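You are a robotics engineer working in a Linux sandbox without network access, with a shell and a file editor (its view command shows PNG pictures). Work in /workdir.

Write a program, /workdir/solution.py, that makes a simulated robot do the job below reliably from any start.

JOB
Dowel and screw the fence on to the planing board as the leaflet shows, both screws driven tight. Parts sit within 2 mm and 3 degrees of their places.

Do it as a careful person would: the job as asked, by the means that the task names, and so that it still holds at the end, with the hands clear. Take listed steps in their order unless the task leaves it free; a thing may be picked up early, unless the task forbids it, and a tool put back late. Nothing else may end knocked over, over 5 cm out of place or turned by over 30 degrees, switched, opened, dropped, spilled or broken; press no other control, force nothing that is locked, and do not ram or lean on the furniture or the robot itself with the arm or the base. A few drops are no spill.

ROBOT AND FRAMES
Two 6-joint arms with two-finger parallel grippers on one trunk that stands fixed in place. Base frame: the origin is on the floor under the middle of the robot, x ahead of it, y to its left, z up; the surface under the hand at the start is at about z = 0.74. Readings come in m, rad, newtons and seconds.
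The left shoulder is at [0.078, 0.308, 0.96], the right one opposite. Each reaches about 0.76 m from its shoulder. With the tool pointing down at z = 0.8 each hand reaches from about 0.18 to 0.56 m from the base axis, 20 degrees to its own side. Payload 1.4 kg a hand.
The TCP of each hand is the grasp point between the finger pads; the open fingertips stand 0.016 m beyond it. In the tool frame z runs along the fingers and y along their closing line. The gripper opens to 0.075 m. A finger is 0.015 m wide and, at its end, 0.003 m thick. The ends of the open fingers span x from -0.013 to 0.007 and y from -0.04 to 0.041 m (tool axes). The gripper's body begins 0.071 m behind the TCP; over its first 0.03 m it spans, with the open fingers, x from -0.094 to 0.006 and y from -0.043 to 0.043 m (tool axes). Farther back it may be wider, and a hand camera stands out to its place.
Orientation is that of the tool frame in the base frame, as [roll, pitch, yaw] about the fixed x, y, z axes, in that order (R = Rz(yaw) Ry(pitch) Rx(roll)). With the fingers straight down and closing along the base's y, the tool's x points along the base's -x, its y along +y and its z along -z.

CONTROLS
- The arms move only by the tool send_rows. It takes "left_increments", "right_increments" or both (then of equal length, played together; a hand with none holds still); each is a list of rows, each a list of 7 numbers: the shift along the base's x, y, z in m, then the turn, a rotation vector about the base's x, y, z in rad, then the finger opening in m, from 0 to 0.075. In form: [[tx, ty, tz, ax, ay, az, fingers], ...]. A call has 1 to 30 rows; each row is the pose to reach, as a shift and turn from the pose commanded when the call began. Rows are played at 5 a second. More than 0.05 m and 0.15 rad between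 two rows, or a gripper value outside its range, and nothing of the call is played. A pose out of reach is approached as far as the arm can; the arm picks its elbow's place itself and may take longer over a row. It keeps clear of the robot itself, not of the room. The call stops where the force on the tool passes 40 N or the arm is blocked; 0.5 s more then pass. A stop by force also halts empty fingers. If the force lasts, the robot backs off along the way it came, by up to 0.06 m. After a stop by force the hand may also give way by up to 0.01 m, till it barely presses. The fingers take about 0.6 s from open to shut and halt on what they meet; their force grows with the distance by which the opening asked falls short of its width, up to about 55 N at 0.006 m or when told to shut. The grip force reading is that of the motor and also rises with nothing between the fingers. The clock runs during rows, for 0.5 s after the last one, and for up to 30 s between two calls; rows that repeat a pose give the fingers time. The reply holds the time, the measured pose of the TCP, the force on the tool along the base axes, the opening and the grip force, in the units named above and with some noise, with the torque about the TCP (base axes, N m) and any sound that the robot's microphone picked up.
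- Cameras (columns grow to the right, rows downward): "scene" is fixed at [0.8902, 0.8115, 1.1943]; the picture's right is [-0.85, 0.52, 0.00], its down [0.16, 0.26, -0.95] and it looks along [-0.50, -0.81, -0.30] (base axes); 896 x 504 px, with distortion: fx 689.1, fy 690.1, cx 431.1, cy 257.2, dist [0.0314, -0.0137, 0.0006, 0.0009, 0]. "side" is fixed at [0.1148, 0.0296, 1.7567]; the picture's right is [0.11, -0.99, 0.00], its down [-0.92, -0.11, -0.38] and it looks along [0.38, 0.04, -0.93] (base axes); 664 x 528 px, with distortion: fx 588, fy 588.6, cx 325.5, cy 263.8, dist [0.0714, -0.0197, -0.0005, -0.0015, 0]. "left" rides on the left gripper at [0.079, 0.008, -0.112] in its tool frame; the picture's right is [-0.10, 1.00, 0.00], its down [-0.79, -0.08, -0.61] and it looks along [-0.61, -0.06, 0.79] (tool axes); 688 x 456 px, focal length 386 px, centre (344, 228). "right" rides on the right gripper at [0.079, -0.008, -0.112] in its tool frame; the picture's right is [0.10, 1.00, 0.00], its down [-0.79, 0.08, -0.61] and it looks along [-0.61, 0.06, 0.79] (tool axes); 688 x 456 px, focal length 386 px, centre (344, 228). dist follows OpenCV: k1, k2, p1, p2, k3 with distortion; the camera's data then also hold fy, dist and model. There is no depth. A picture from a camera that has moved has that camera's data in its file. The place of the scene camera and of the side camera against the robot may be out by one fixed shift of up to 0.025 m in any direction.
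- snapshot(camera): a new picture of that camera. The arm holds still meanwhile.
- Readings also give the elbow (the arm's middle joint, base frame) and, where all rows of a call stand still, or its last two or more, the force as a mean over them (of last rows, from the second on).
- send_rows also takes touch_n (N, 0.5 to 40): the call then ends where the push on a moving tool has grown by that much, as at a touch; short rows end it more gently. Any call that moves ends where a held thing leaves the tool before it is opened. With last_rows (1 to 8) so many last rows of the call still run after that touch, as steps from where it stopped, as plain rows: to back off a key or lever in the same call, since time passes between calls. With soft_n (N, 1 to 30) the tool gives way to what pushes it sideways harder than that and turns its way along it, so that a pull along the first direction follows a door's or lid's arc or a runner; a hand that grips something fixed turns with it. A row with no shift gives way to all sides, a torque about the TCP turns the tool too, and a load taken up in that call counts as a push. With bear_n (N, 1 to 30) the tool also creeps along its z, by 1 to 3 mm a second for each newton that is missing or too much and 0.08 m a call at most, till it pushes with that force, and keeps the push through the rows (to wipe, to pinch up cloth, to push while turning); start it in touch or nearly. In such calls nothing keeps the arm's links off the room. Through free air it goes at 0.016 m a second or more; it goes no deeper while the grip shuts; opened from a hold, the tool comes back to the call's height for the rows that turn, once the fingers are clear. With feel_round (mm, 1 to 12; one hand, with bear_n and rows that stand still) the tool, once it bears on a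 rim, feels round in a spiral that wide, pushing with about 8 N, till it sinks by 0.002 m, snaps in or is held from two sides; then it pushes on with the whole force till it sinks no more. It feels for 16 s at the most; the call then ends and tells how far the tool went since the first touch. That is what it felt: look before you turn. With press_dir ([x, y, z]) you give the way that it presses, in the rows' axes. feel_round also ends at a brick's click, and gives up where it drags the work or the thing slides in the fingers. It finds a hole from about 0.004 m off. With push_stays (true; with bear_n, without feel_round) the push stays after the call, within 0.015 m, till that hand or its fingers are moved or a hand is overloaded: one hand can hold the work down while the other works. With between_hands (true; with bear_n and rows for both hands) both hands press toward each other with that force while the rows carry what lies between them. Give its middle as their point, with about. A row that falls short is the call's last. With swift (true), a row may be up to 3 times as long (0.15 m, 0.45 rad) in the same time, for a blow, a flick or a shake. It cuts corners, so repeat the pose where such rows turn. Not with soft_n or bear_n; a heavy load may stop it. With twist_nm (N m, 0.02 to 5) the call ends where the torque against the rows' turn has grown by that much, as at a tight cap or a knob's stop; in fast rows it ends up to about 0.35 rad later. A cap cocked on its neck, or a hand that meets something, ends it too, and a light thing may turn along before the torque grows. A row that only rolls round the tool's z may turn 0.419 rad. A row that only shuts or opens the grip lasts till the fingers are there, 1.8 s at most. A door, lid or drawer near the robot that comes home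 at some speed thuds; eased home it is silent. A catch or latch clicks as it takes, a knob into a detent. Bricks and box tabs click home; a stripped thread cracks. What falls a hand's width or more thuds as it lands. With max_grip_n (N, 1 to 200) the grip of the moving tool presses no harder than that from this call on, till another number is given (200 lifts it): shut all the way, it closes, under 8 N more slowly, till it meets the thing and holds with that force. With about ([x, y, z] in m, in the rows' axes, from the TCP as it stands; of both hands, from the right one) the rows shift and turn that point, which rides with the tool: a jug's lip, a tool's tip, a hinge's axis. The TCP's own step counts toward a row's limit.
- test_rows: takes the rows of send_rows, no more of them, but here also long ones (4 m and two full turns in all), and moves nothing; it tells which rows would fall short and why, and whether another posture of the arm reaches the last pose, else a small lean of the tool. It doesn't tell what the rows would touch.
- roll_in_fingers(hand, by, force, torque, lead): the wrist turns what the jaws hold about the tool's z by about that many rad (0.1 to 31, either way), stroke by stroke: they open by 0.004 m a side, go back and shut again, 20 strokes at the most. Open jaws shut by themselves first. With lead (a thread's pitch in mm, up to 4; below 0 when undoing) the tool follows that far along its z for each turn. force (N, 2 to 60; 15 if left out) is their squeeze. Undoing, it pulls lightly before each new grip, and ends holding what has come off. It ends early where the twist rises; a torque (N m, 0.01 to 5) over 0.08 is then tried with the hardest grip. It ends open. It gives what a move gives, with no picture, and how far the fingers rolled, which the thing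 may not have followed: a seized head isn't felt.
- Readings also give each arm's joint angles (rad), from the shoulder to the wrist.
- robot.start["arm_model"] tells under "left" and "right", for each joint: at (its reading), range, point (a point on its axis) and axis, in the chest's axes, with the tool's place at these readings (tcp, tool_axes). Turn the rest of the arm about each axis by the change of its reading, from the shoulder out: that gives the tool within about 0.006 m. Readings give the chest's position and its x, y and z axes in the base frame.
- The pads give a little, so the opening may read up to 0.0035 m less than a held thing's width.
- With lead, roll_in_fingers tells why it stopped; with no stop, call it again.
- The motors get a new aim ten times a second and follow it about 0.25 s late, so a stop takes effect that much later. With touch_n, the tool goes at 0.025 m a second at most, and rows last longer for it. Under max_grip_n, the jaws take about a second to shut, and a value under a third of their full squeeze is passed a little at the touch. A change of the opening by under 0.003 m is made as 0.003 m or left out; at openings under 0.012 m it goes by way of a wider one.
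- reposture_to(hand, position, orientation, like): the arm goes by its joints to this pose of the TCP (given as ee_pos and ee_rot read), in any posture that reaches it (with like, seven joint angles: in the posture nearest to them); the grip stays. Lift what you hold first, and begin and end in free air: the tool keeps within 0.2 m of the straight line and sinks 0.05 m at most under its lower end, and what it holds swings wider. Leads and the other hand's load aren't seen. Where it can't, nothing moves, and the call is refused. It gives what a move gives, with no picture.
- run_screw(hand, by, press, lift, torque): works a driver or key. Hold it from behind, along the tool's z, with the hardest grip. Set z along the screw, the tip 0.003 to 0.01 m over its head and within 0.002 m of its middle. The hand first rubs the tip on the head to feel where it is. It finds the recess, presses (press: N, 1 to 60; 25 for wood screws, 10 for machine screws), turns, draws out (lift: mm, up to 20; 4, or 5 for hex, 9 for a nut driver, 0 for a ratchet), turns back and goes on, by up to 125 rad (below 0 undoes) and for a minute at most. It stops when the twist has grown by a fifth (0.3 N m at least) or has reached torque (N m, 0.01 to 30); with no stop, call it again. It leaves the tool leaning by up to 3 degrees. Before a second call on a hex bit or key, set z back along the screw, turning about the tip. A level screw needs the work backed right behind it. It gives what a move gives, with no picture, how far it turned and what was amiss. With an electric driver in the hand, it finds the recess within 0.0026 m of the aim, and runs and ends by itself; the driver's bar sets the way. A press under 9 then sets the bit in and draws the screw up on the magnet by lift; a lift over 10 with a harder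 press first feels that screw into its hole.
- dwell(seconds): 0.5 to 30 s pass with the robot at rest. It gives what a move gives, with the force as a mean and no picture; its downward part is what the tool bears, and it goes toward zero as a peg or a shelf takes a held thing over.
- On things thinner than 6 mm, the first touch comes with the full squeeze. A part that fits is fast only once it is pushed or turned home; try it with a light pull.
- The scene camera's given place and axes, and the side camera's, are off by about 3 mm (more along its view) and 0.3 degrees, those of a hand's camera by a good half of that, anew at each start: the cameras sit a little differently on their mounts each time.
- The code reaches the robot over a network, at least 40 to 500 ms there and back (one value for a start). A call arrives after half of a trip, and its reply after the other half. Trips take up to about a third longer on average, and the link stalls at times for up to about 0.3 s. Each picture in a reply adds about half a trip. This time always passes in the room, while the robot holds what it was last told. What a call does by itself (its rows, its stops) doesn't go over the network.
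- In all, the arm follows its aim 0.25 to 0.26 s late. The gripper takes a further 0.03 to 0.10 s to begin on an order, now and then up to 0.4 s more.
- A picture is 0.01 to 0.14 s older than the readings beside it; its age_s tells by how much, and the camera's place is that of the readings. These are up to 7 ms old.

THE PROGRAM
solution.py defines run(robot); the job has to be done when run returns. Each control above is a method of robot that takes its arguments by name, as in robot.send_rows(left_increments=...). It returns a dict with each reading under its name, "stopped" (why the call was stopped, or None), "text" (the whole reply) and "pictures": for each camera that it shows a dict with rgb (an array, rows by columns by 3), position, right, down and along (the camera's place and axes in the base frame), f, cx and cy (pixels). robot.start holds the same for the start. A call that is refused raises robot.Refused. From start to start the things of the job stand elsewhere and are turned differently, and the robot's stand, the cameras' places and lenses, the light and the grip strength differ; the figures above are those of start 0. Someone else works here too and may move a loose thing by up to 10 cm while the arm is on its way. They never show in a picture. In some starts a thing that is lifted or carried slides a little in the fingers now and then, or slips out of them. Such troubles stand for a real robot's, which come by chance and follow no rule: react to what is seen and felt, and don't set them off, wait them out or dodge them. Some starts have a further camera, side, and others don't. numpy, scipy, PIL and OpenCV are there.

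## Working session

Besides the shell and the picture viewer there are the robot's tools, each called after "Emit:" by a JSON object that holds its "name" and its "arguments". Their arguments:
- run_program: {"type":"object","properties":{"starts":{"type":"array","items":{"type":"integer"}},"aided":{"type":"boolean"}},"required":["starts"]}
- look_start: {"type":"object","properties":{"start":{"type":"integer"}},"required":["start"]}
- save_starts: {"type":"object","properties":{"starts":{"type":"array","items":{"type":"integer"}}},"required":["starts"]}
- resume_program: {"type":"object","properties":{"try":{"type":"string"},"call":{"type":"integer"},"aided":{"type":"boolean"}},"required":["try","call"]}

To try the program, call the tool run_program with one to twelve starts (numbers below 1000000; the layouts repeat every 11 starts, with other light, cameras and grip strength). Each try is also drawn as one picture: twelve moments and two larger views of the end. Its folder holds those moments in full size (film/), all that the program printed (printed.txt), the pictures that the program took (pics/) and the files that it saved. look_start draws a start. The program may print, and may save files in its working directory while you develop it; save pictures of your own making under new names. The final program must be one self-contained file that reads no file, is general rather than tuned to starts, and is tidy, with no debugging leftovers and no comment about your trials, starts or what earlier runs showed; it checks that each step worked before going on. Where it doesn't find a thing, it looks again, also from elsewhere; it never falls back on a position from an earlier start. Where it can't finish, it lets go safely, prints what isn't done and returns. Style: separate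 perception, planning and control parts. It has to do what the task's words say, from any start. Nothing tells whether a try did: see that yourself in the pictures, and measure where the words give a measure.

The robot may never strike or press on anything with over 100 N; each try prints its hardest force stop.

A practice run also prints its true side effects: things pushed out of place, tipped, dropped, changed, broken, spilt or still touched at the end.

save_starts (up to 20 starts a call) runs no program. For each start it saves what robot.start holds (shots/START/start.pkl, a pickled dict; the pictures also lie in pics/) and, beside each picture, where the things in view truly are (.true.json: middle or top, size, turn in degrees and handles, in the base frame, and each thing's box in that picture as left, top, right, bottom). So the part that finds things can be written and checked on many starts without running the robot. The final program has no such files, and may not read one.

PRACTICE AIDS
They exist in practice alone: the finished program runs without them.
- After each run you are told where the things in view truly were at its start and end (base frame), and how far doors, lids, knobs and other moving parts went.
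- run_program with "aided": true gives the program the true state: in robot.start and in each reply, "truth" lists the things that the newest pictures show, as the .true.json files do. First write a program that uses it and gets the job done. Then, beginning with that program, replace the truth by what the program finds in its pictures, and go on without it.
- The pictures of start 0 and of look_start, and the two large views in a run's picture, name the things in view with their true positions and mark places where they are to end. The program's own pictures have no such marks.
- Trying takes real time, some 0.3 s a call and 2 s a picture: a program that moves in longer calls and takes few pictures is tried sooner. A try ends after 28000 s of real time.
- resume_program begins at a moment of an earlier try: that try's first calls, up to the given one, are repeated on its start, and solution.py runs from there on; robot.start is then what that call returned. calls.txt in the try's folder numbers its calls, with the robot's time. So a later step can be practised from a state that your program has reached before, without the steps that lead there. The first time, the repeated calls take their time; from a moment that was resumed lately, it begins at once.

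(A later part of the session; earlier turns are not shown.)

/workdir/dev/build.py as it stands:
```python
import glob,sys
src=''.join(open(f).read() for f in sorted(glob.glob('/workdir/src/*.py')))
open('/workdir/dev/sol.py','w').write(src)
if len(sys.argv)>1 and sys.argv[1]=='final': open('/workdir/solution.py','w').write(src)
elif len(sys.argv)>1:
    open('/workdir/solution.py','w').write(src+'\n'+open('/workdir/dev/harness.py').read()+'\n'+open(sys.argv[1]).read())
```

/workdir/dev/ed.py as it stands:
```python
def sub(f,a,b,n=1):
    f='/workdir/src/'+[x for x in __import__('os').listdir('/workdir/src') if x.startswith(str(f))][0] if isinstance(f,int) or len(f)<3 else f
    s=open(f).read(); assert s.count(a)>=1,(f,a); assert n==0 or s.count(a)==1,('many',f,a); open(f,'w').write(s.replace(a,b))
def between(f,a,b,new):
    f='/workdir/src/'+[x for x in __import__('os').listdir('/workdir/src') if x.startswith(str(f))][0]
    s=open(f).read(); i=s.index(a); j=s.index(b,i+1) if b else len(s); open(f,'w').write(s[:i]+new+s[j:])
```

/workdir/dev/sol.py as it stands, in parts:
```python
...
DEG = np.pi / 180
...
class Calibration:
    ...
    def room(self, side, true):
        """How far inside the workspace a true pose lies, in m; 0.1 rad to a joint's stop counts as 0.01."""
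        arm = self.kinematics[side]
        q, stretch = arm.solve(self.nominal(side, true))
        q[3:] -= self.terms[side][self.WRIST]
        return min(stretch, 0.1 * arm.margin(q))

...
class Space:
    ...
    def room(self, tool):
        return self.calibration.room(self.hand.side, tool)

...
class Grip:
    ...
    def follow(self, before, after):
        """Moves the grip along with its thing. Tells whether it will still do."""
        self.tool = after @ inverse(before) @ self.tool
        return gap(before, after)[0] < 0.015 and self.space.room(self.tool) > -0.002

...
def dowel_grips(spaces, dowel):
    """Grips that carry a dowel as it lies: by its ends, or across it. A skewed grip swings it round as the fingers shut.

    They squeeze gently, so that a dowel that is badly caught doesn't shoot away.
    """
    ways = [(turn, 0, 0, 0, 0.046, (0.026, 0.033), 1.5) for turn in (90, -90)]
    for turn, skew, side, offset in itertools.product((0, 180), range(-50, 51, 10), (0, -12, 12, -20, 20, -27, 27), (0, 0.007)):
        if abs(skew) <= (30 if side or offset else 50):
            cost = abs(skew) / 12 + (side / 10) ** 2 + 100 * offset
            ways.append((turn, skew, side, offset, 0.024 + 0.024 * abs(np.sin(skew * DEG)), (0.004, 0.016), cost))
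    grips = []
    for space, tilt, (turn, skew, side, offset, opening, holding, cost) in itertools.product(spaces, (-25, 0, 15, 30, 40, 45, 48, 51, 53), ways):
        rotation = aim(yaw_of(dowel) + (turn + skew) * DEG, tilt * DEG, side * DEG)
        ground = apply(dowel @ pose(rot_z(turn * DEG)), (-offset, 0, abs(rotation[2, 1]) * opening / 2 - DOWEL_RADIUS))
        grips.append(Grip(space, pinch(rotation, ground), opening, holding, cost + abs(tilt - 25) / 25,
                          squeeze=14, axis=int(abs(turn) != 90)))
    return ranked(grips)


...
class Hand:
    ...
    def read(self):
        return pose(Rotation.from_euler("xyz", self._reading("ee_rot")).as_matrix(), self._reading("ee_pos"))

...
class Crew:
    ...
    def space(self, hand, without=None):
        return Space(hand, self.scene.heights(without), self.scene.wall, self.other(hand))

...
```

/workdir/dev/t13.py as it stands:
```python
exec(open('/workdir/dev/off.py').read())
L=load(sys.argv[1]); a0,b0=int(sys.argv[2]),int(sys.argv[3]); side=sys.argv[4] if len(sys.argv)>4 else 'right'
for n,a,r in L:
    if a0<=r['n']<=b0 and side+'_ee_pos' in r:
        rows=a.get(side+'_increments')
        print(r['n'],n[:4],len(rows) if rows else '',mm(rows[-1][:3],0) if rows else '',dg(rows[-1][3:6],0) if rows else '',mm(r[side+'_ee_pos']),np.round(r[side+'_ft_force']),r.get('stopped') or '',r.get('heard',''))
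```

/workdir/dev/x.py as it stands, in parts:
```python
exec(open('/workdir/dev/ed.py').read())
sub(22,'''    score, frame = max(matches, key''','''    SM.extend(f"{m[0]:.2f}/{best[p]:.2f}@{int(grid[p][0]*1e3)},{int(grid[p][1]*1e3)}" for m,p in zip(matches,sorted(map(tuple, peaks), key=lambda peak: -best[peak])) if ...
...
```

```bash
cd /workdir; sed -n 1,330p src/50_job.py
```

```text
# =============================================================================
# The job
# =============================================================================

def pecks(pitch):
    """Offsets at which to try a hole: the middle twice, then two rings."""
    rings = [(radius * pitch, angle) for radius, count in ((1, 6), (2, 10)) for angle in np.arange(count) * 2 * np.pi / count]
    return [np.zeros(3)] * 2 + [radius * np.array([np.cos(angle), np.sin(angle), 0]) for radius, angle in rings]


class Pressing:
    """Keeps track of a part that is shoved home: how high it stood when last felt, and how hard to shove next."""

    HARDEST = 54

    def __init__(self, height, force=38):
        self.height, self.force, self.shoves = height, force, 0

    def home(self, height):
        """Takes in a newly felt height. The part is home when it is down, or nearly so and the hardest shove didn't move it."""
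        stalled = self.shoves > 0 and height > self.height - 0.001
        done = self.shoves > 0 and height < (0.002 if stalled and self.force == self.HARDEST else 0.0008)
        self.height, self.shoves = height, self.shoves + 1
        self.force = min(self.HARDEST, self.force + 8 * stalled)
        return done


class Dowelling:
    """Leaflet step 2. A dowel is laid on the bed, where the right hand has room to take it by one end."""

    def __init__(self, crew):
        self.crew, self.scene, self.hand = crew, crew.scene, crew.right
        self.searches = 0

    def fit(self, hole):
        if hole not in self.scene.filled:
            self._take_upright(self._staged())
            self._insert(hole)
        self._press_home(hole)

    def recover(self, attempt):
        self.crew.free(dowel_places(self.scene[BED]))
        self.crew.survey([FENCE, STAND], attempt)

    def _staged(self):
        """A dowel that lies on the bed. The bed is searched first if the bench has too few."""
        scene = self.scene
        loose = [dowel for dowel in scene.dowels if not scene.over_bed(dowel[:3, 3])]
        dowel = self._see_on_bed() if len(loose) + len(scene.filled) < len(DOWEL_HOLES) else None
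        if dowel is None or not any(upright_grips(self.crew.spaces(dowel)[0], dowel)):
            self._fetch()
            dowel = self._see_on_bed()
        if dowel is None:
            raise Trouble("the dowel is not on the bed")
        return dowel

    def _see_on_bed(self):
        self.searches += 1
        for tilt, turn in ((-20, 0), (0, (0, 40, -40)[self.searches % 3])):
            view, bed = self.crew.sight(self.hand, BED, 0.22, tilt * DEG, turn * DEG)
            dowel = self.scene.sight_dowel_on_bed(view, bed)
            if dowel is not None:
                return dowel
        return None

    def _choose(self):
        """The nearest dowel that can be carried to the bed, the grip for that, and the place."""
        for dowel in sorted(self.scene.dowels, key=lambda dowel: dowel[0, 3]):
            spaces = self.crew.spaces(dowel)
            grip, place = staging(dowel_grips(spaces, dowel), dowel, dowel_places(self.scene[BED]),
                                  lambda place: any(upright_grips(spaces[0], place)))
            if grip:
                return dowel, grip, place
        raise Trouble("no dowel is to be had")

    def _fetch(self):
        crew, scene = self.crew, self.scene
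        for _ in range(3):
            dowel, grip, place = self._choose()
            note("dowel", mm(dowel[:3, 3]), grip.hand.side, "cost", round(grip.cost, 2))
            view = crew.hover(grip, dowel)
            seen = scene.sight_dowel(view, dowel)
            note("seen", mm(seen[:3, 3] - dowel[:3, 3]), dg(wrap(yaw_of(seen) - yaw_of(dowel))))
            if grip.follow(dowel, seen):
                crew.take(grip, seen, DOWEL_SKIN, view.camera[:3, 3])
                scene.forget_dowel(seen)
                crew.put(grip.hand, place, grip.opening)
                scene.dowels.append(place)
                return
        raise Trouble("the dowel is not where it seems to be")

    def _take_upright(self, dowel):
        grip = next(upright_grips(self.crew.spaces(dowel)[0], dowel), None)
        if grip is None:
            raise Trouble("the dowel lies badly")
        self.crew.move(self.hand, raised(grip.tool, HOVER), grip.opening, dowel)
        forward = dowel[:3, 0] @ grip.tool[:3, 2] > 0
        self.crew.take(grip, dowel if forward else dowel @ pose(rot_z(np.pi)), DOWEL_SKIN)
        self.scene.forget_dowel(dowel)

    def _measure(self, goal):
        """The held dowel's pose in the tool frame, seen against the bench."""
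        crew, hand = self.crew, self.hand
        space, tip = crew.spaces()[0], apply(goal @ hand.held, (DOWEL_LENGTH / 2, 0, 0))
        tools = (shifted(goal, spot + UP * 0.045 - tip) for spot in self.scene.bare_spots(tip))
        for tool in itertools.islice((tool for tool in tools if space.room(tool) > 0.005 and space.clearance(tool, 0.01) > 0.01), 0, 9, 8):
            crew.move(hand, tool)
            held = held_dowel(hand.look(), hand.held)
            if held is not None:
                return held
        raise Trouble("the dowel sits askew in the fingers")

    def _insert(self, hole):
        crew, scene, hand = self.crew, self.scene, self.hand
        goal = upright_over(crew.spaces()[0], hand.held, apply(scene[BED], DOWEL_HOLES[hole]))
        held = self._measure(goal)
        tip = apply(held, (DOWEL_LENGTH / 2, 0, 0))
        crew.move(hand, raised(goal, 0.025))
        goal = self._aim(goal, held, hole)
        beside = shifted(goal, scene[BED][:3, 1] * 0.011)
        hand.touch(beside, tip, 0.008, 0.003, 3)
        surface = hand.press(beside, tip, [7])
        note("surface", mm(surface))
        hand.lift(0.01)
        for attempt, offset in enumerate(pecks(0.002)):
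            if attempt == 1:
                goal = self._aim(goal, held, hole)
            target = shifted(goal, offset + UP * surface)
            hand.settle(raised(target, 0.003), 0.0008, [tip])
            hand.settle(raised(target, -0.003), 0.001, [tip], tries=2)
            note("off", mm(apply(hand.tool, tip) - apply(target, tip)))
            depth = 0.0
            for force, least in ((3, -np.inf), (7, -np.inf), (11, 0.0012)):
                if least < depth < 0.0055:
                    depth = -hand.press(target, tip, [force])
                    note("peck", attempt, force, mm(depth))
                    if depth > 0.0022:
                        scene.filled[hole] = DOWEL_LENGTH
            if hole in scene.filled:
                hand.ease()
                crew.release(hand, 0.026)
                return
            hand.lift(0.01)
        raise Trouble("the dowel doesn't go into its hole")

    def _aim(self, goal, held, hole):
        """The tool's pose with the dowel's end on the hole, from a view close above it."""
        self.hand.settle(raised(goal, 0.014), 0.002)
        bed = self.scene.sight_bed(self.hand.look())
        rotation = turn_between(goal[:3, :3] @ held[:3, 0], -bed[:3, 2]) @ goal[:3, :3]
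        return pose(rotation, apply(bed, DOWEL_HOLES[hole]) - rotation @ apply(held, (DOWEL_LENGTH / 2, 0, 0)))

    def _press_home(self, hole):
        """Shoves the dowel down with the fingertips, harder if need be, until it stands no higher than it should."""
        crew, scene, hand = self.crew, self.scene, self.hand
        top = DOWEL_HOLES[hole] + UP * DOWEL_PROUD
        goal = fingertips_on(crew.spaces()[0], apply(scene[BED], top), DOWEL_LENGTH - DOWEL_PROUD + 0.005)
        datum = crew.datum(hand, goal)
        pressing, misses = Pressing(0.012), 0
        for _ in range(20):
            hand.settle(raised(goal, 0.024), 0.003)
            goal = shifted(goal, (apply(scene.sight_bed(hand.look()), top) - apply(goal, FINGER_END)) * (1, 1, 0))
            target = raised(goal, datum)
            height = hand.feel(target, FINGER_END, pressing.height, 0.0007)
            off = hand.miss(raised(target, height), [FINGER_END])
            note("home", mm(height), "off", mm(apply(hand.tool, FINGER_END) - apply(target, FINGER_END))[:2], pressing.force)
            misses = misses + 1 if height < -0.005 else 0
            if not misses and off < (0.0014 if pressing.height > 0.009 else 0.002):
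                if pressing.home(height):
                    scene.filled[hole] = DOWEL_PROUD
                    hand.lift(HOVER)
                    return
                hand.shove(raised(target, max(0, height - 0.004)), FINGER_END, 26 if height > 0.009 else pressing.force)
            hand.lift(max(0.012, 0.016 - height))
            if misses == 3:
                del scene.filled[hole]
                raise Trouble("the dowel is not in its hole")
        raise Trouble("the dowel doesn't go home")


class Fencing:
    """Leaflet step 3. If the right hand can't take the fence by its middle where it lies, it is laid on the bed first."""

    def __init__(self, crew):
        self.crew, self.scene, self.hand = crew, crew.scene, crew.right
        self.seated = False

    def fit(self):
        if not self.seated:
            if self._seating_grip(self.scene.need(FENCE)) is None:
                self._fetch()
            self._take(self._seating_grip(self.scene[FENCE]))
            self._seat()
        self._press_home()
        self.scene.place(FENCE, self.scene[BED] @ FENCE_SEAT)

    def recover(self, attempt):
        scene = self.scene
        self.crew.free(fence_places(scene[BED]))
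        self.crew.survey([FENCE, STAND], attempt)
        self.seated = self.seated and norm((scene[FENCE] - scene[BED] @ FENCE_SEAT)[:2, 3]) < 0.008

    def _seating_grip(self, fence):
        return next(seating_grips(self.crew.spaces(FENCE)[0], fence, self.scene[BED] @ FENCE_SEAT), None)

    def _take(self, grip):
        crew, scene = self.crew, self.scene
        if grip is None:
            raise Trouble("the fence can't be taken")
        before = scene[FENCE]
        fit = FENCE.spot(crew.hover(grip, FENCE), before)
        if fit:
            scene.place(FENCE, fit.world)
            note("fence", grip.hand.side, round(grip.cost, 2), fit.matched, fit.expected, mm(scene[FENCE][:3, 3] - before[:3, 3]))
        if not (fit and grip.follow(before, scene[FENCE])):
            raise Trouble("the fence is no longer where it was")
        crew.take(grip, scene[FENCE], box_skin(FENCE_SIZE))
        scene.frames[FENCE.name] = None

    def _staging(self, fence):
        """The best grip to carry the fence from there to the bed, the place for it, and the cost of that."""
        spaces = self.crew.spaces(FENCE)
        grip, place = staging(fence_grips(spaces, fence), fence, fence_places(self.scene[BED]), self._seating_grip)
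        return grip, place, grip.rated() if grip else 20 + awkwardness(spaces, fence)

    def _prospect(self, fence):
        """The cost of getting the fence to the bed from there, and the nudge that helps most toward that, if any does."""
        spaces, options = self.crew.spaces(FENCE), [(self._staging(fence)[2], None)]
        if options[0][0] > 4.5:
            nudges = [*fence_nudges(spaces, fence), *fence_drags(spaces, fence)]
            options += [(self._staging(nudge.outcome)[2] + 1.2, nudge) for nudge in nudges]
        note("fence cost", np.round([o[0] for o in options], 1))
        return min(options, key=lambda option: option[0])

    def _next_nudge(self, fence):
        _, nudge = self._prospect(fence)
        if nudge is None and self._staging(fence)[0] is None:
            slides = fence_slides(self.crew.spaces(FENCE), fence)
            return min(slides, key=lambda slide: self._prospect(slide.outcome)[0], default=None)
        return nudge

    def _fetch(self):
        """Lays the fence on the bed. If it lies awkwardly, it is first nudged round, dragged nearer or slid along."""
        crew, scene = self.crew, self.scene
        for _ in range(7):
            before = scene[FENCE]
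            nudge = self._next_nudge(before)
            if nudge is None:
                break
            crew.sight(nudge.hand, FENCE)
            if gap(before, scene[FENCE])[0] < 0.015:
                correction = scene[FENCE] @ inverse(before)
                crew.nudge(nudge._replace(path=[correction @ tool for tool in nudge.path]), FENCE)
                scene.place(FENCE, correction @ nudge.outcome)
                crew.sight(nudge.hand, FENCE)
                note("nudged", mm(scene[FENCE][:2, 3] - (correction @ nudge.outcome)[:2, 3]), dg(yaw_of(before)), dg(yaw_of(nudge.outcome)), dg(yaw_of(scene[FENCE])))
        grip, place, _ = self._staging(scene[FENCE])
        self._take(grip)
        crew.put(grip.hand, place, grip.opening)
        scene.place(FENCE, place)
        crew.sight(self.hand, FENCE)

    def _seat(self):
        crew, scene, hand = self.crew, self.scene, self.hand
        space = crew.spaces()[0]
        seat = max((FENCE_SEAT @ pose(rot_z(turn)) for turn in (0, np.pi)), key=lambda seat: space.room(scene[BED] @ seat @ inverse(hand.held)))
        goal = raised(scene[BED] @ seat, DOWEL_PROUD) @ inverse(hand.held)
        crew.move(hand, raised(goal, 0.025))
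        goal = self._aim(goal, seat)
        middle, holes = hand.held[:3, 3], apply(hand.held, apply(inverse(FENCE_SEAT), DOWEL_HOLES))
        beside = shifted(goal, scene[BED][:3, 1] * 0.009)
        hand.touch(beside, middle, 0.008, 0.003, 3)
        surface = hand.press(beside, middle, [7])
        note("surface", mm(surface), mm((apply(hand.tool, holes) - apply(beside, holes))))
        hand.lift(0.01)
        for attempt, offset in enumerate(pecks(0.002)):
            if attempt == 1:
                goal = self._aim(goal, seat)
            target = shifted(goal, offset + UP * surface)
            hand.settle(raised(target, 0.004), 0.0008, holes)
            hand.settle(raised(target, -0.003), 0.001, holes, tries=2)
            note("off", *mm(apply(hand.tool, holes) - apply(target, holes)))
            heights = []
            for force in (3, 7, 13, 20):
                hand.press(target, middle, [force])
                heights.append((apply(hand.tool, holes) - apply(target, holes))[:, 2])
            note("peck", attempt, *mm(np.transpose(heights)))
            if np.max(heights, 1).min() < -0.002:
                hand.ease()
                place = hand.tool @ hand.held
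                crew.release(hand, 0.058)
                scene.place(FENCE, place)
                self.seated = True
                return
            hand.lift(0.01)
        raise Trouble("the fence doesn't go on to the dowels")

    def _aim(self, goal, seat):
        """The tool's pose with the fence's holes on the dowels, from one view of both the fence and the bed."""
        hand = self.hand
        hand.settle(raised(goal, 0.014), 0.002)
        view = hand.look()
        fit = FENCE.held(view, hand.held)
        if fit is None:
            raise Trouble("the fence sits askew in the fingers")
        note("held fence", fit.matched, fit.expected, mm(fit.in_tool[:3, 3] - hand.held[:3, 3]), dg(difference(fit.in_tool, hand.held)[3:]))
        hand.held = fit.in_tool
        covered = grow(view.outline(view.project(corners(fit.world, FENCE_SIZE))), 5)
        return raised(self.scene.sight_bed(view, covered) @ seat, DOWEL_PROUD) @ inverse(hand.held)

    def _press_home(self):
        """Shoves on the fence over each dowel in turn, until both ends are down."""
        crew, scene, hand = self.crew, self.scene, self.hand
        tops = apply(scene[BED], DOWEL_HOLES + UP * FENCE_SIZE[2])
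        goals = [fingertips_on(crew.spaces()[0], top, 0.016) for top in tops]
        goals = [raised(goal, crew.datum(hand, goal)) for goal in goals]
        ends, home = [Pressing(0.012, 46), Pressing(0.012, 46)], [False, False]
        for end in (1, 0) * 9:
            crew.move(hand, raised(goals[end], ends[end].height + 0.012), 0)
            height = hand.feel(goals[end], FINGER_END, ends[end].height, 0.002)
            note("home", end, mm(height), mm(hand.miss(raised(goals[end], height), [FINGER_END])), ends[end].force)
            if height < -0.0035:
                raise Trouble("the fingertips don't find the fence on its seat")
            home[end] = ends[end].home(height)
            if not home[end]:
                hand.shove(raised(goals[end], max(0, height - 0.003)), FINGER_END, ends[end].force)
            hand.lift(HOVER if all(home) else 0.012)
            if all(home):
```

```bash
cd /workdir; cat src/40_hand.py; cat dev/e23.py
```

```text
# =============================================================================
# Control: one arm
# =============================================================================

class Link:
    """The robot's calls, with the latest readings kept."""

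    def __init__(self, robot):
        self.robot = robot
        self.readings = dict(robot.start)
        self.clicks = 0

    def call(self, name, **arguments):
        try:
            reply = getattr(self.robot, name)(**arguments)
        except self.robot.Refused as refusal:
            raise Trouble(f"the robot refused a call: {refusal}") from refusal
        self.readings.update(reply)
        self.clicks += "click" in reply.get("heard", "")
        if "heard" in reply: note("heard", reply["heard"])
        return reply


class Hand:
    """Moves one tool. Goals are true poses in the base frame; the calibration turns them into readings."""

    STIFFNESS = np.array([80.0, 80.0, 80.0, 10.0, 10.0, 10.0])
    FRICTION = np.array([0.15, 0.36, 0.3, 0.3, 0.22, 0.25]) * DEG
    TRIM = np.array([0.02, 0.03, 0.03, 0.05, 0.05, 0.05])
    LEAD = np.array([0.088, 15.6 * DEG])  # With its command farther ahead than this, the arm counts as blocked.

    def __init__(self, link, side, kinematics, calibration):
        self.link, self.side, self.arm, self.calibration = link, side, kinematics, calibration
        self.command, self.adrift = self.read, False
        self.joints = self.arm.joints(self.read)
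        self.asked = min(self.opening, 0.075)
        self.slack, self.trim = np.zeros(6), np.zeros(6)
        self.weight, self.push = [], []
        self.held, self.cargo = None, np.zeros((0, 3))
        self.missed = []

    def _reading(self, name):
        return self.link.readings[f"{self.side}_{name}"]

    @property
    def read(self):
        return pose(Rotation.from_euler("xyz", self._reading("ee_rot")).as_matrix(), self._reading("ee_pos"))

    @property
    def opening(self):
        return self._reading("grip_width")

    @property
    def posture(self):
        return Posture(self.side, self.joints, self.slack, self.weight + self.push)

    @property
    def tool(self):
        return self.calibration.true(self.posture)

    def look(self):
        picture = self.link.call("snapshot", camera=self.side)["pictures"][self.side]
        self._track([])
        return View(picture, self.read, self.posture, self.opening, self.calibration)

    def _track(self, passed):
        """Follows each joint through its play: the link trails the motor."""
        for joints in [self.arm.joints(tool) for tool in passed + [self.read]]:
            self.slack = np.clip(self.slack - (joints - self.joints), -Calibration.PLAY, Calibration.PLAY)
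            self.joints = joints

    def play(self, commands, opening=None, **options):
        """Sends commanded poses as rows. If they are cut short, the command is taken from the readings."""
        if opening is not None:
            self.asked = opening
        while commands:
            rows = [[*difference(command, self.command), self.asked] for command in commands[:30]]
            count = next((k for k, row in enumerate(rows) if norm(row[3:6]) > 2.4), len(rows))
            reply = self.link.call("send_rows", **{f"{self.side}_increments": np.array(rows[:count]).tolist()}, **options)
            if reply["stopped"] or "out of reach" in reply["text"]:
                self._track([])
                self.command, self.push, self.trim, self.adrift = self.read, [], np.zeros(6), True
                if "left the tool" in reply["text"]:
                    self.unload()
                if not reply["stopped"]:
                    raise OutOfReach(f"a pose is out of the {self.side} arm's reach")
                raise Trouble(f"the {self.side} arm's move was cut short ({reply['stopped']})")
            self._track([] if self.push else commands[:count][:-3])
            self.command, commands = commands[count - 1], commands[count:]

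    def _command_for(self, goal, sense=np.zeros(6)):
        """The command that holds the tool at the goal. The joints are springs; those that turn in some sense trail by their friction."""
        loads = self.weight + self.push
        slack = self.slack - sense * Calibration.PLAY - np.abs(sense) * self.slack
        q = self.calibration.joints(self.side, goal, slack, loads)
        q = q + self.trim + sense * self.FRICTION - self.arm.load_torques(q, loads) / self.STIFFNESS
        q[2] = max(q[2], self.arm.straight)
        return self.arm.forward(np.clip(q, self.arm.low + 0.01, self.arm.high - 0.01))

    def _anchor(self):
        """After a stop it is not known what is commanded. This commands the pose that the arm has."""
        command = self._command_for(self.tool)
        with contextlib.suppress(Trouble):
            self.link.call("reposture_to", hand=self.side, position=command[:3, 3].tolist(), like=list(self._reading("joint angles")),
                           orientation=Rotation.from_matrix(command[:3, :3]).as_euler("xyz").tolist())
            self.command, self.adrift = command, False
            self._track([])
        note("anchor", self.adrift, mm(difference(self.read, command)[:3]))

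    def _paced(self, path, step, turn, braking=2):
        """Rows along a path, easing in, and easing out over so many rows. An outstretched arm dips if its elbow hurries."""
        elbows = np.array([self.arm.joints(tool)[2] for tool in path])
        bends = np.abs(np.diff(elbows)) / np.interp(np.minimum(elbows[1:], elbows[:-1]), (0.6, 1.0, 1.4), (1.2, 3, 12)) / DEG
        cost = [max(d / step, a / turn, 0 if self.push else bend) + 1e-9 for (d, a), bend in zip(map(gap, path, path[1:]), bends)]
        cost = np.r_[0, np.cumsum(cost)]
        count = int(np.ceil(cost[-1] + min(1 + braking / 2, cost[-1] * braking / 2)))
        speed = np.minimum(1, np.minimum((np.arange(count) + 0.7) / 2, (np.arange(count)[::-1] + 0.3) / braking))
        marks = np.interp(np.cumsum(speed) / speed.sum() * cost[-1], cost, np.arange(len(path)))
        pieces = np.minimum(marks.astype(int), len(path) - 2)
        return [blend(path[k], path[k + 1], mark - k) for k, mark in zip(pieces, marks)]

    def follow(self, goals, opening=None):
        """Runs through a dense path of true poses."""
        if self.adrift:
            self._anchor()
        self.trim = np.zeros(6)
        braking = 7 if self.arm.joints(goals[-1])[2] < 1.0 else 4
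        self.play(self._paced([self.command] + [self._command_for(goal) for goal in goals], 0.035, 0.125, braking), opening)

    def _lacking(self, goal):
        return self.calibration.joints(self.side, goal, self.slack, self.weight) - self.joints

    def line(self, goal, step=0.015):
        """Straight to the goal, through free air."""
        sense = np.clip(self._lacking(goal) / (0.08 * DEG), -1, 1)
        path = [self.command, self._command_for(self.tool, sense), self._command_for(goal, sense)]
        self.play(self._paced(path, step, 0.08))

    def miss(self, goal, points):
        """How far points of the tool are from where the goal has them; height counts less."""
        return np.linalg.norm((apply(goal, points) - apply(self.tool, points)) * (1, 1, 0.4), axis=-1).max()

    def settle(self, goal, within, points=((0, 0, 0),), tries=8):
        """Goes to the goal and corrects until the readings put these points of the tool there.

        Tells whether the way was free: a tool that stays too high rests on something.
        """
        heights = []
        for _ in range(tries):
            if self.miss(goal, points) < within and gap(self.tool, goal)[1] < 0.4 * DEG + 4 * within:
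                break
            self.line(goal)
            self.trim = np.clip(self.trim + 0.35 * self._lacking(goal), -self.TRIM, self.TRIM)
            heights.append(self.height(goal, points[0]))
            if len(heights) > 2 and min(heights[-3:]) > max(0.006 + within, heights[-3] - 0.001):
                note("held up", mm(heights))
                return False
        return True

    def height(self, goal, point):
        """How high a point of the tool is over where the goal has it."""
        return apply(self.tool, point)[2] - apply(goal, point)[2]

    def press(self, goal, point, forces, hold=0):
        """Pushes a point of the tool, which is in touch, down with rising force, keeping it over the goal. Gives its height."""
        for force in forces:
            height = self.height(goal, point)
            for share in np.arange(1, 0, -0.04):
                self.push = [(UP * force * share, point)]
                command = self._command_for(raised(goal, height - 0.001))
                if np.all(gap(command, self.read) < self.LEAD):
                    break
            rows = self._paced([self.command, command], 0.015, 0.08)
            self.play(rows + rows[-1:] * hold)
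        return self.height(goal, point)

    def touch(self, goal, point, above, within, force):
        """Comes down on a point of the tool from that far above the goal and bears on it lightly. Gives its height."""
        if not (self.settle(raised(goal, above + 0.006), 0.004, [point]) and self.settle(raised(goal, above), within, [point])):
            return self.height(goal, point)
        self.line(raised(goal, -0.003), step=0.005)
        return self.press(goal, point, [force])

    def feel(self, goal, point, highest, within):
        """The height over the goal of what lies under a point of the tool, which is known to be no higher than that."""
        self.settle(raised(goal, highest + 0.004), within, [point])
        self.line(raised(goal, highest - 0.004), step=0.005)
        for _ in range(3):
            height = self.height(goal, point)
            self.line(raised(goal, height - 0.004), step=0.005)
            if self.height(goal, point) > height - 0.0012:
                break
        return self.press(goal, point, [3])

    def sink(self, goal, point, depth):
        """Lets a point down to that depth under the goal in small steps. It gives up as soon as the point lags or strays."""
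        sense = np.clip(self._lacking(raised(goal, -0.012)) / (0.3 * DEG), -1, 1)
        for level in np.arange(self.height(goal, point), -depth - 0.004, -0.0013)[1:]:
            self.play([self._command_for(raised(goal, level), sense)])
            error = apply(self.tool, point) - apply(goal, point)
            if error[2] < -depth:
                return True
            if error[2] > level + 0.0024 or norm(error[:2]) > 0.0018 - 0.5 * min(0, error[2] + 0.003):
                break
        note("sink", mm(level), mm(error))
        return False

    def shove(self, goal, point, force):
        """A short, firm push of a point that bears at the goal, so that it has no time to wander. Tells whether it ran through."""
        light, bearing, self.push = self.command, self.push, [(UP * force, point)]
        firm, self.push = self._command_for(goal), bearing
        count = int(np.ceil(max(np.divide(gap(light, firm), (0.14, 0.42)))))
        ramp = [blend(light, firm, k / count) for k in range(count + 1)]
        try:
            self.play(ramp[1:] + ramp[::-1], swift=True)
        except Trouble:
            return False
        return True

    def ease(self):
        """Takes the push off, staying where the tool is."""
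        if self.push:
            tool, self.push = self.tool, []
            self.play(self._paced([self.command, self._command_for(tool)], 0.02, 0.08))

    def lift(self, height):
        """Straight up from where the tool is, as far as the arm's reach allows."""
        self.ease()
        goals = [raised(self.tool, level) for level in np.linspace(height + 0.018 * self.adrift, min(height, 0.012), 8)]
        goal = next((goal for goal in goals if self.calibration.room(self.side, goal) > 0), goals[-1])
        with contextlib.suppress(OutOfReach):
            self.line(goal)
            if not self.adrift and self.height(goal, np.zeros(3)) < -0.008:
                note("short lift", mm(height), mm(self.height(goal, np.zeros(3))), dg(self.trim))
                self.trim = np.zeros(6)
                self.line(goal)
        if self.adrift:
            self._anchor()

    def unload(self):
        self.held, self.cargo, self.weight = None, np.zeros((0, 3)), []

    def grip(self, opening, squeeze=HARDEST_GRIP):
        self.play([self.command] * (4 if squeeze == HARDEST_GRIP else 8), opening, max_grip_n=squeeze)
        return self.opening
_grip=Hand.grip
def grip_(self,opening,squeeze=HARDEST_GRIP):
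    if squeeze==14: note('pre',mm(self.tool[:3,3]),yawtilt(self.tool)); self.look()
    r=_grip(self,opening,squeeze)
    if squeeze==14: note('post',mm(self.tool[:3,3])); self.look()
    return r
Hand.grip=grip_
def yawtilt(T):
    z=T[:3,2]; y=T[:3,1]; yaw=np.arctan2(-y[0],y[1]); f=np.array([np.cos(yaw),np.sin(yaw),0]); return dg([yaw,np.arctan2(z@f,-z[2]),np.arcsin(y[2])],0)
@guarded
def run(robot):
    crew=Crew(start(robot)); D=Dowelling(crew); crew.find_parts(); S=crew.scene
    job=J(); job.crew=crew; job.D=D; checkpoint(job,'found')
    def step():
        S.dowels=[d for d in S.dowels if d[1,3]>-.18]
        D._fetch()
    print(persist(step,D.recover,3)); note(D._see_on_bed() is not None)
```

```bash
cd /workdir; python3 - <<'E'
exec(open('/workdir/dev/ed.py').read())
sub(30,"""            cost = abs(skew) / 12 + (side / 10) ** 2 + 100 * offset
            ways.append((turn, skew, side, offset, 0.024 + 0.024 * abs(np.sin(skew * DEG)), (0.004, 0.016), cost))""",
"""            cost, swing = abs(skew) / 12 + (side / 10) ** 2 + 100 * offset, abs(np.sin(skew * DEG))
            ways.append((turn, skew, side, offset - 0.005 * swing, 0.024 + 0.03 * swing, (0.004, 0.016), cost))""")
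E
cat dev/t53.py; python3 dev/t53.py 2>&1 | tail -30
```

```text
exec(open('/workdir/dev/off.py').read())
job=getjob('/workdir/runs/066_start76/dowel1.pkl'); crew=job.crew; S=crew.scene
for x,y,yaw in ((.714,-.080,90),(.719,-.076,90),(.723,-.072,90),(.727,-.068,90),(.732,-.066,90),(.719,-.076,83),(.719,-.076,97)):
    d=flat_pose(x,y,yaw*DEG,.744); S.dowels=[d]; sp=crew.spaces(d)
    print(x,y,yaw,[(g.hand.side[0],yawtilt(g.tool).tolist(),round(float(g.opening*1000)),round(g.cost,1),float(mm(g.space.room(g.tool),0))) for g in itertools.islice(dowel_grips(sp,d),5)])
0.714 -0.08 90 [('r', [40.0, 53.0], 47, 5.3, 14.0), ('r', [60.0, 54.0], 39, 5.1, 11.0), ('r', [60.0, 54.0], 39, 5.8, 12.0), ('r', [40.0, 51.0], 47, 5.2, 7.0), ('r', [60.0, 52.0], 39, 5.0, 6.0)]
0.719 -0.076 90 [('r', [40.0, 53.0], 47, 5.3, 8.0), ('r', [60.0, 54.0], 39, 5.1, 5.0), ('r', [60.0, 54.0], 39, 5.8, 6.0), ('r', [60.0, 55.0], 39, 7.6, 22.0), ('r', [60.0, 53.0], 39, 7.5, 18.0)]
0.723 -0.072 90 [('r', [60.0, 55.0], 39, 7.6, 17.0), ('r', [60.0, 53.0], 39, 7.5, 14.0), ('r', [60.0, 55.0], 39, 8.3, 19.0), ('r', [40.0, 53.0], 47, 5.3, 3.0), ('r', [60.0, 53.0], 39, 8.2, 15.0)]
0.727 -0.068 90 [('r', [60.0, 55.0], 39, 7.6, 13.0), ('r', [60.0, 53.0], 39, 7.5, 9.0), ('r', [60.0, 55.0], 39, 8.3, 14.0), ('r', [60.0, 53.0], 39, 8.2, 10.0), ('r', [70.0, 56.0], 34, 10.1, 17.0)]
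0.732 -0.066 90 [('r', [60.0, 55.0], 39, 7.6, 7.0), ('r', [60.0, 55.0], 39, 8.3, 9.0), ('r', [60.0, 53.0], 39, 8.2, 5.0), ('r', [60.0, 53.0], 39, 7.5, 3.0), ('r', [70.0, 56.0], 34, 10.1, 11.0)]
0.719 -0.076 83 [('r', [53.0, 54.0], 39, 5.1, 13.0), ('r', [33.0, 53.0], 47, 5.3, 13.0), ('r', [53.0, 54.0], 39, 5.8, 16.0), ('r', [53.0, 52.0], 39, 5.0, 8.0), ('r', [53.0, 52.0], 39, 5.7, 11.0)]
0.719 -0.076 97 [('r', [67.0, 55.0], 39, 7.6, 14.0), ('r', [67.0, 53.0], 39, 7.5, 11.0), ('r', [67.0, 55.0], 39, 8.3, 14.0), ('r', [67.0, 53.0], 39, 8.2, 11.0), ('r', [67.0, 50.0], 39, 7.4, 6.0)]
```

```bash
cd /workdir; python3 - <<'E'
exec(open('/workdir/dev/ed.py').read())
sub(30,"self.space.room(self.tool) > -0.002","self.space.room(self.tool) > 0.001")
E
python3 dev/build.py dev/e23.py
```

```text
(no output)
```

Emit:
{"name": "run_program", "arguments": {"starts": [153,164,175,186,197], "aided": true}}

```text
start 153: the program ran to its end; ended at 185 s after 87 calls; force stops 1, the hardest at 40 N; side effects: none; picture: runs/068_start153/film.png
truly, at the start (base frame, m): rebated birch bed middle [0.461, -0.191, 0.752], turned 79.0 degrees; walnut fence middle [0.579, 0.031, 0.751], turned 169.0 degrees; wooden dowel middle [0.607, -0.219, 0.744], turned -20.0 degrees; wooden dowel middle [0.719, -0.066, 0.744], turned 171.0 degrees; wood screw middle [0.441, 0.018, 0.763], turned 1.0 degrees; wood screw middle [0.471, 0.019, 0.763], turned 1.0 degrees; walnut peg middle [0.405, 0.271, 0.765], turned 90.0 degrees; walnut peg middle [0.405, 0.239, 0.765], turned 90.0 degrees; walnut peg middle [0.405, 0.207, 0.765], turned 90.0 degrees; peg block middle [0.405, 0.223, 0.751], turned -90.0 degrees; electric cross screwdriver middle [0.567, -0.421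, 0.899], turned 0.0 degrees; walnut peg middle [0.405, 0.175, 0.765], turned 90.0 degrees; way bar (green end pushed in: it drives in; red: o middle [0.567, -0.426, 0.848], slid to 0.005 (shut -0.005, open 0.005); tenoned rail middle [0.585, 0.247, 0.756], turned -91.0 degrees; slotted stile middle [0.63, 0.455, 0.756], turned -90.0 degrees; cross screwdriver middle [0.651, -0.42, 0.841], turned 0.0 degrees
truly, at the end (base frame, m): rebated birch bed middle [0.461, -0.191, 0.752], turned 79.0 degrees; walnut fence middle [0.579, 0.031, 0.751], turned 169.0 degrees; wooden dowel middle [0.607, -0.219, 0.744], turned -20.0 degrees; wooden dowel middle [0.859, -0.033, 0.744], turned -172.0 degrees; wood screw middle [0.441, 0.018, 0.763], turned 1.0 degrees; wood screw middle [0.471, 0.019, 0.763], turned 1.0 degrees; screw stand middle [0.426, 0.017, 0.756], turned 2.0 degrees; electric cross screwdriver middle [0.567, -0.421, 0.899], turned 0.0 degrees; walnut peg middle [0.405, 0.271, 0.765], turned 90.0 degrees; tool block middle [0.61, -0.42, 0.775], turned 0.0 degrees; walnut peg middle [0.405, 0.239, 0.765], turned 90.0 degrees; cross screwdriver middle [0.651, -0.42, 0.841], turned 0.0 degrees; walnut peg middle [0.405, 0.207, 0.765], turned 90.0 degrees; peg block middle [0.405, 0.223, 0.751], turned -90.0 degrees; walnut peg middle [0.405, 0.175, 0.765], turned 90.0 degrees; slotted stile middle [0.525, 0.11, 0.756], turned 1.0 degrees
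truly, parts that move: way bar (green end pushed in: it drives in; red: o slides from -5 (shut) to 5 (open) mm: 5 at the start, 5 to 5 on the way, 5 at the end; electric cross screwdriver shaft turns from 0 (shut) to 360 (open) degrees: 0 at the start, 0 to 0 on the way, 0 at the end
Trouble: the right arm's move was cut short (stopped in row 2 (right hand): the force on the tool passed its limit at 40 N (the readings are from after the stop); the commanded pose is now the measured one).
Trouble: the grip missed.
Trouble: no dowel is to be had.
False

start 164: the program ran to its end; ended at 121 s after 61 calls; force stops 0; side effects: none; picture: runs/068_start164/film.png
truly, at the start (base frame, m): rebated birch bed middle [0.461, -0.191, 0.752], turned 79.0 degrees; walnut fence middle [0.579, 0.031, 0.751], turned 169.0 degrees; wooden dowel middle [0.607, -0.219, 0.744], turned -20.0 degrees; wooden dowel middle [0.719, -0.066, 0.744], turned 171.0 degrees; wood screw middle [0.441, 0.018, 0.763], turned 1.0 degrees; wood screw middle [0.471, 0.019, 0.763], turned 1.0 degrees; walnut peg middle [0.405, 0.271, 0.765], turned 90.0 degrees; walnut peg middle [0.405, 0.239, 0.765], turned 90.0 degrees; electric cross screwdriver middle [0.567, -0.421, 0.899], turned 0.0 degrees; walnut peg middle [0.405, 0.207, 0.765], turned 90.0 degrees; peg block middle [0.405, 0.223, 0.751], turned -90.0 degrees; way bar (green end pushed in: it drives in; red: o middle [0.567, -0.426, 0.848], slid to 0.005 (shut -0.005, open 0.005); screw stand middle [0.426, 0.017, 0.756], turned 2.0 degrees; walnut peg middle [0.405, 0.175, 0.765], turned 90.0 degrees; electric cross screwdriver shaft middle [0.567, -0.42, 0.795], turned to 0.0 degrees (shut 0.0, open 360.0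); cross screwdriver middle [0.651, -0.42, 0.841], turned 0.0 degrees
truly, at the end (base frame, m): rebated birch bed middle [0.461, -0.191, 0.752], turned 79.0 degrees; walnut fence middle [0.579, 0.031, 0.751], turned 169.0 degrees; wooden dowel middle [0.607, -0.219, 0.744], turned -20.0 degrees; wooden dowel middle [0.447, -0.161, 0.768], turned -103.0 degrees; wood screw middle [0.441, 0.018, 0.763], turned 1.0 degrees; wood screw middle [0.471, 0.019, 0.763], turned 1.0 degrees; electric cross screwdriver shaft middle [0.567, -0.42, 0.795], turned to 0.0 degrees (shut 0.0, open 360.0); electric cross screwdriver middle [0.567, -0.421, 0.899], turned 0.0 degrees; tool block middle [0.61, -0.42, 0.775], turned 0.0 degrees; cross screwdriver middle [0.651, -0.42, 0.841], turned 0.0 degrees; walnut peg middle [0.405, 0.271, 0.765], turned 90.0 degrees; walnut peg middle [0.405, 0.239, 0.765], turned 90.0 degrees; walnut peg middle [0.405, 0.207, 0.765], turned 90.0 degrees; peg block middle [0.405, 0.223, 0.751], turned -90.0 degrees; screw stand middle [0.426, 0.017, 0.756], turned 2.0 degrees; walnut peg middle [0.405, 0.175, 0.765], turned 90.0 degrees
truly, parts that move: way bar (green end pushed in: it drives in; red: o slides from -5 (shut) to 5 (open) mm: 5 at the start, 5 to 5 on the way, 5 at the end; electric cross screwdriver shaft turns from 0 (shut) to 360 (open) degrees: 0 at the start, 0 to 0 on the way, 0 at the end
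True

start 175: the program ran to its end; ended at 120 s after 57 calls; force stops 0; side effects: none; picture: runs/068_start175/film.png
truly, at the start (base frame, m): rebated birch bed middle [0.461, -0.191, 0.752], turned 79.0 degrees; walnut fence middle [0.579, 0.031, 0.751], turned 169.0 degrees; wooden dowel middle [0.607, -0.219, 0.744], turned -20.0 degrees; wooden dowel middle [0.719, -0.066, 0.744], turned 171.0 degrees; wood screw middle [0.441, 0.018, 0.763], turned 1.0 degrees; wood screw middle [0.471, 0.019, 0.763], turned 1.0 degrees; walnut peg middle [0.405, 0.271, 0.765], turned 90.0 degrees; walnut peg middle [0.405, 0.239, 0.765], turned 90.0 degrees; walnut peg middle [0.405, 0.207, 0.765], turned 90.0 degrees; peg block middle [0.405, 0.223, 0.751], turned -90.0 degrees; electric cross screwdriver middle [0.567, -0.421, 0.899], turned 0.0 degrees; walnut peg middle [0.405, 0.175, 0.765], turned 90.0 degrees; way bar (green end pushed in: it drives in; red: o middle [0.567, -0.426, 0.848], slid to 0.005 (shut -0.005, open 0.005); electric cross screwdriver shaft middle [0.567, -0.42, 0.795], turned to 0.0 degrees (shut 0.0, open 360.0); screw stand middle [0.426, 0.017, 0.756], turned 2.0 degrees; tenoned rail middle [0.585, 0.247, 0.756], turned -91.0 degrees
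truly, at the end (base frame, m): rebated birch bed middle [0.461, -0.191, 0.752], turned 79.0 degrees; walnut fence middle [0.579, 0.031, 0.751], turned 169.0 degrees; wooden dowel middle [0.607, -0.219, 0.744], turned -20.0 degrees; wooden dowel middle [0.456, -0.157, 0.768], turned 80.0 degrees; wood screw middle [0.441, 0.018, 0.763], turned 1.0 degrees; wood screw middle [0.471, 0.019, 0.763], turned 1.0 degrees; screw stand middle [0.426, 0.017, 0.756], turned 2.0 degrees; electric cross screwdriver middle [0.567, -0.421, 0.899], turned 0.0 degrees; walnut peg middle [0.405, 0.271, 0.765], turned 90.0 degrees; walnut peg middle [0.405, 0.239, 0.765], turned 90.0 degrees; tool block middle [0.61, -0.42, 0.775], turned 0.0 degrees; walnut peg middle [0.405, 0.207, 0.765], turned 90.0 degrees; cross screwdriver middle [0.651, -0.42, 0.841], turned 0.0 degrees; peg block middle [0.405, 0.223, 0.751], turned -90.0 degrees; walnut peg middle [0.405, 0.175, 0.765], turned 90.0 degrees; slotted stile middle [0.525, 0.11, 0.756], turned 1.0 degrees
truly, parts that move: way bar (green end pushed in: it drives in; red: o slides from -5 (shut) to 5 (open) mm: 5 at the start, 5 to 5 on the way, 5 at the end; electric cross screwdriver shaft turns from 0 (shut) to 360 (open) degrees: 0 at the start, 0 to 0 on the way, 0 at the end
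True

start 186: the program ran to its end; ended at 110 s after 57 calls; force stops 0; side effects: none; picture: runs/068_start186/film.png
truly, at the start (base frame, m): rebated birch bed middle [0.461, -0.191, 0.752], turned 79.0 degrees; walnut fence middle [0.579, 0.031, 0.751], turned 169.0 degrees; wooden dowel middle [0.607, -0.219, 0.744], turned -20.0 degrees; wooden dowel middle [0.719, -0.066, 0.744], turned 171.0 degrees; wood screw middle [0.441, 0.018, 0.763], turned 1.0 degrees; wood screw middle [0.471, 0.019, 0.763], turned 1.0 degrees; walnut peg middle [0.405, 0.271, 0.765], turned 90.0 degrees; walnut peg middle [0.405, 0.239, 0.765], turned 90.0 degrees; walnut peg middle [0.405, 0.207, 0.765], turned 90.0 degrees; peg block middle [0.405, 0.223, 0.751], turned -90.0 degrees; electric cross screwdriver middle [0.567, -0.421, 0.899], turned 0.0 degrees; walnut peg middle [0.405, 0.175, 0.765], turned 90.0 degrees; way bar (green end pushed in: it drives in; red: o middle [0.567, -0.426, 0.848], slid to 0.005 (shut -0.005, open 0.005); screw stand middle [0.426, 0.017, 0.756], turned 2.0 degrees; electric cross screwdriver shaft middle [0.567, -0.42, 0.795], turned to 0.0 degrees (shut 0.0, open 360.0); cross screwdriver middle [0.651, -0.42, 0.841], turned 0.0 degrees
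truly, at the end (base frame, m): rebated birch bed middle [0.461, -0.191, 0.752], turned 79.0 degrees; walnut fence middle [0.579, 0.031, 0.751], turned 169.0 degrees; wooden dowel middle [0.607, -0.219, 0.744], turned -20.0 degrees; wooden dowel middle [0.458, -0.165, 0.768], turned -101.0 degrees; wood screw middle [0.441, 0.018, 0.763], turned 1.0 degrees; wood screw middle [0.471, 0.019, 0.763], turned 1.0 degrees; electric cross screwdriver shaft middle [0.567, -0.42, 0.795], turned to 0.0 degrees (shut 0.0, open 360.0); way bar (green end pushed in: it drives in; red: o middle [0.567, -0.426, 0.848], slid to 0.005 (shut -0.005, open 0.005); electric cross screwdriver middle [0.567, -0.421, 0.899], turned 0.0 degrees; tool block middle [0.61, -0.42, 0.775], turned 0.0 degrees; cross screwdriver middle [0.651, -0.42, 0.841], turned 0.0 degrees; walnut peg middle [0.405, 0.271, 0.765], turned 90.0 degrees; walnut peg middle [0.405, 0.239, 0.765], turned 90.0 degrees; walnut peg middle [0.405, 0.207, 0.765], turned 90.0 degrees; peg block middle [0.405, 0.223, 0.751], turned -90.0 degrees; screw stand middle [0.426, 0.017, 0.756], turned 2.0 degrees
truly, parts that move: way bar (green end pushed in: it drives in; red: o slides from -5 (shut) to 5 (open) mm: 5 at the start, 5 to 5 on the way, 5 at the end; electric cross screwdriver shaft turns from 0 (shut) to 360 (open) degrees: 0 at the start, 0 to 0 on the way, 0 at the end
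True

start 197: the program ran to its end; ended at 113 s after 51 calls; force stops 0; side effects: none; picture: runs/068_start197/film.png
truly, at the start (base frame, m): rebated birch bed middle [0.461, -0.191, 0.752], turned 79.0 degrees; walnut fence middle [0.579, 0.031, 0.751], turned 169.0 degrees; wooden dowel middle [0.607, -0.219, 0.744], turned -20.0 degrees; wooden dowel middle [0.719, -0.066, 0.744], turned 171.0 degrees; wood screw middle [0.441, 0.018, 0.763], turned 1.0 degrees; wood screw middle [0.471, 0.019, 0.763], turned 1.0 degrees; walnut peg middle [0.405, 0.271, 0.765], turned 90.0 degrees; walnut peg middle [0.405, 0.239, 0.765], turned 90.0 degrees; walnut peg middle [0.405, 0.207, 0.765], turned 90.0 degrees; peg block middle [0.405, 0.223, 0.751], turned -90.0 degrees; walnut peg middle [0.405, 0.175, 0.765], turned 90.0 degrees; electric cross screwdriver middle [0.567, -0.421, 0.899], turned 0.0 degrees; way bar (green end pushed in: it drives in; red: o middle [0.567, -0.426, 0.848], slid to 0.005 (shut -0.005, open 0.005); electric cross screwdriver shaft middle [0.567, -0.42, 0.795], turned to 0.0 degrees (shut 0.0, open 360.0); tenoned rail middle [0.585, 0.247, 0.756], turned -91.0 degrees; slotted stile middle [0.63, 0.455, 0.756], turned -90.0 degrees
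truly, at the end (base frame, m): rebated birch bed middle [0.461, -0.191, 0.752], turned 79.0 degrees; walnut fence middle [0.579, 0.031, 0.751], turned 169.0 degrees; wooden dowel middle [0.607, -0.219, 0.744], turned -20.0 degrees; wooden dowel middle [0.482, -0.163, 0.768], turned -101.0 degrees; wood screw middle [0.441, 0.018, 0.763], turned 1.0 degrees; wood screw middle [0.471, 0.019, 0.763], turned 1.0 degrees; screw stand middle [0.426, 0.017, 0.756], turned 2.0 degrees; electric cross screwdriver shaft middle [0.567, -0.42, 0.795], turned to 0.0 degrees (shut 0.0, open 360.0); way bar (green end pushed in: it drives in; red: o middle [0.567, -0.426, 0.848], slid to 0.005 (shut -0.005, open 0.005); electric cross screwdriver middle [0.567, -0.421, 0.899], turned 0.0 degrees; walnut peg middle [0.405, 0.271, 0.765], turned 90.0 degrees; walnut peg middle [0.405, 0.239, 0.765], turned 90.0 degrees; tool block middle [0.61, -0.42, 0.775], turned 0.0 degrees; walnut peg middle [0.405, 0.207, 0.765], turned 90.0 degrees; peg block middle [0.405, 0.223, 0.751], turned -90.0 degrees; cross screwdriver middle [0.651, -0.42, 0.841], turned 0.0 degrees
truly, parts that move: way bar (green end pushed in: it drives in; red: o slides from -5 (shut) to 5 (open) mm: 5 at the start, 5 to 5 on the way, 5 at the end; electric cross screwdriver shaft turns from 0 (shut) to 360 (open) degrees: 0 at the start, 0 to 0 on the way, 0 at the end
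True
```

```bash
cd /workdir; W=220 dev/n runs/068_start153 | grep -v -e " bed [0-9]" | tail -30; python3 dev/t13.py runs/068_start153 30 45; for s in 164 175 186 197; do W=200 dev/n runs/068_start$s | grep -e dowel -e seen -e take -e pre -e nearer; done
```

```text
29 CHECKPOINT found
29 dowel [717.9 -72.6 744] right cost 5.06
32 seen [4.3 0.1 1.4] 0.36
41 TROUBLE the right arm's move was cut short (stopped in row 2 (right hand): the force on the tool passed its limit at 40 N (the readings are from after the stop); the commanded pose is now the measured one) play:1804 <
43 anchor False [-0.2 0.9 2.2]
54 dowel [719.2 -72 744] right cost 5.29
56 seen [3.9 -1.6 1.3] -0.79
67 nearer [-9.8 -8.2 4.7]
67 pre [702.8 -85 758.6] [40 52 0]
69 post [701.6 -85.7 757.9]
70 take right height -2.8 width 0.0
73 TROUBLE the grip missed take:2145 < _fetch:2295 < step:2966 < persist:2828
83 TROUBLE no dowel is to be had _choose:2284 < _fetch:2289 < step:2966 < persist:2828
85 match 0 [] 0.04
87 match 0 [] 0.04
87 False
30 send    [ 317.5 -376.   991.1] [-0.  1.  1.]  
31 send 30 [ 393.  308. -188.] [ 12. -48.  62.] [710.6 -71.  809.7] [ 6.  1. -0.]  
33 send 11 [  1.   5. -24.] [-0.  0.  1.] [712.1 -62.7 784.8] [-7. -0.  1.]  
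34 send 5 [ 2. -8. -7.] [ 0.  1. -1.] [714.9 -68.5 784.9] [-7. -2.  2.]  
35 send 2 [-3.  5. -6.] [-1. -0.  1.] [705.5 -68.4 761. ] [ 7.  2. -1.]  
36 send 3 [ 7.  2. 19.] [ 1. -2. -1.] [716.2 -66.8 786.5] [ 5.  1. -1.]  
37 send 2 [ -6.   0. -13.] [-0.  1.  1.] [711.5 -66.9 776.1] [-0. -0.  0.]  
38 send 3 [ 0. -1.  0.] [ 0.  0. -0.] [710.1 -67.3 772.1] [ 1. -0.  0.]  
39 send 5 [0. 0. 1.] [ 0. -0.  0.] [706.7 -67.1 770.6] [-33. -10.   7.]  
40 send 9 [-1. -6. -7.] [-0.  1. -1.] [707.  -69.5 771.1] [-32.  -8.   7.]  
41 send 10 [-5.  4. -7.] [-1.  0.  1.] [700.7 -69.8 753.9] [ 7.  2. -1.] stopped in row 2 (right hand): the force on the tool passed its limit at 40 N (the readings are from after the stop); the commanded pose is now the measured one 
42 send 6 [ 1. -1. 57.] [-0. -0.  0.] [704.7 -69.6 818.1] [ 4.  1. -0.]  
43 repo    [704.4 -68.7 820.2] [ 4.  0. -1.]  
44 send 30 [-332. -304.  171.] [-13.  41. -56.] [ 373.6 -374.5  988.7] [ 4. -1.  2.]  
45 send 4 [-62.  -7.   3.] [-1.  5. -6.] [ 313.  -380.7  991.1] [ 0. -1.  1.]  
29 dowel [715.4 -80.9 744] right cost 5.29
32 seen [4.6 5.5 2.4] -4.04
45 nearer [2.8 3 -1.3]
45 pre [708.6 -76.3 745] [40 51 1]
48 take right height -11.7 width 6.5
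30 dowel [715.5 -74.6 744] right cost 5.06
34 seen [5.6 3.3 2] 0.22
34 dowel [721.1 -71.3 746] right cost 7.62
36 seen [-3.2 -0.9 0.6] 0.3
41 pre [710.4 -74.5 765.3] [60 55 -20]
44 take right height 1.8 width 6.4
29 dowel [718.3 -72.8 744] right cost 5.06
32 seen [3.1 1.7 1.5] 3.43
41 pre [715.8 -74.5 762.2] [60 54 -12]
44 take right height 1.8 width 6.5
29 dowel [717.1 -79 744] right cost 5.29
32 seen [2.7 2 1.6] 1.95
36 pre [714.6 -78.1 758.6] [39 54 -0]
39 take right height 1.8 width 6.2
```

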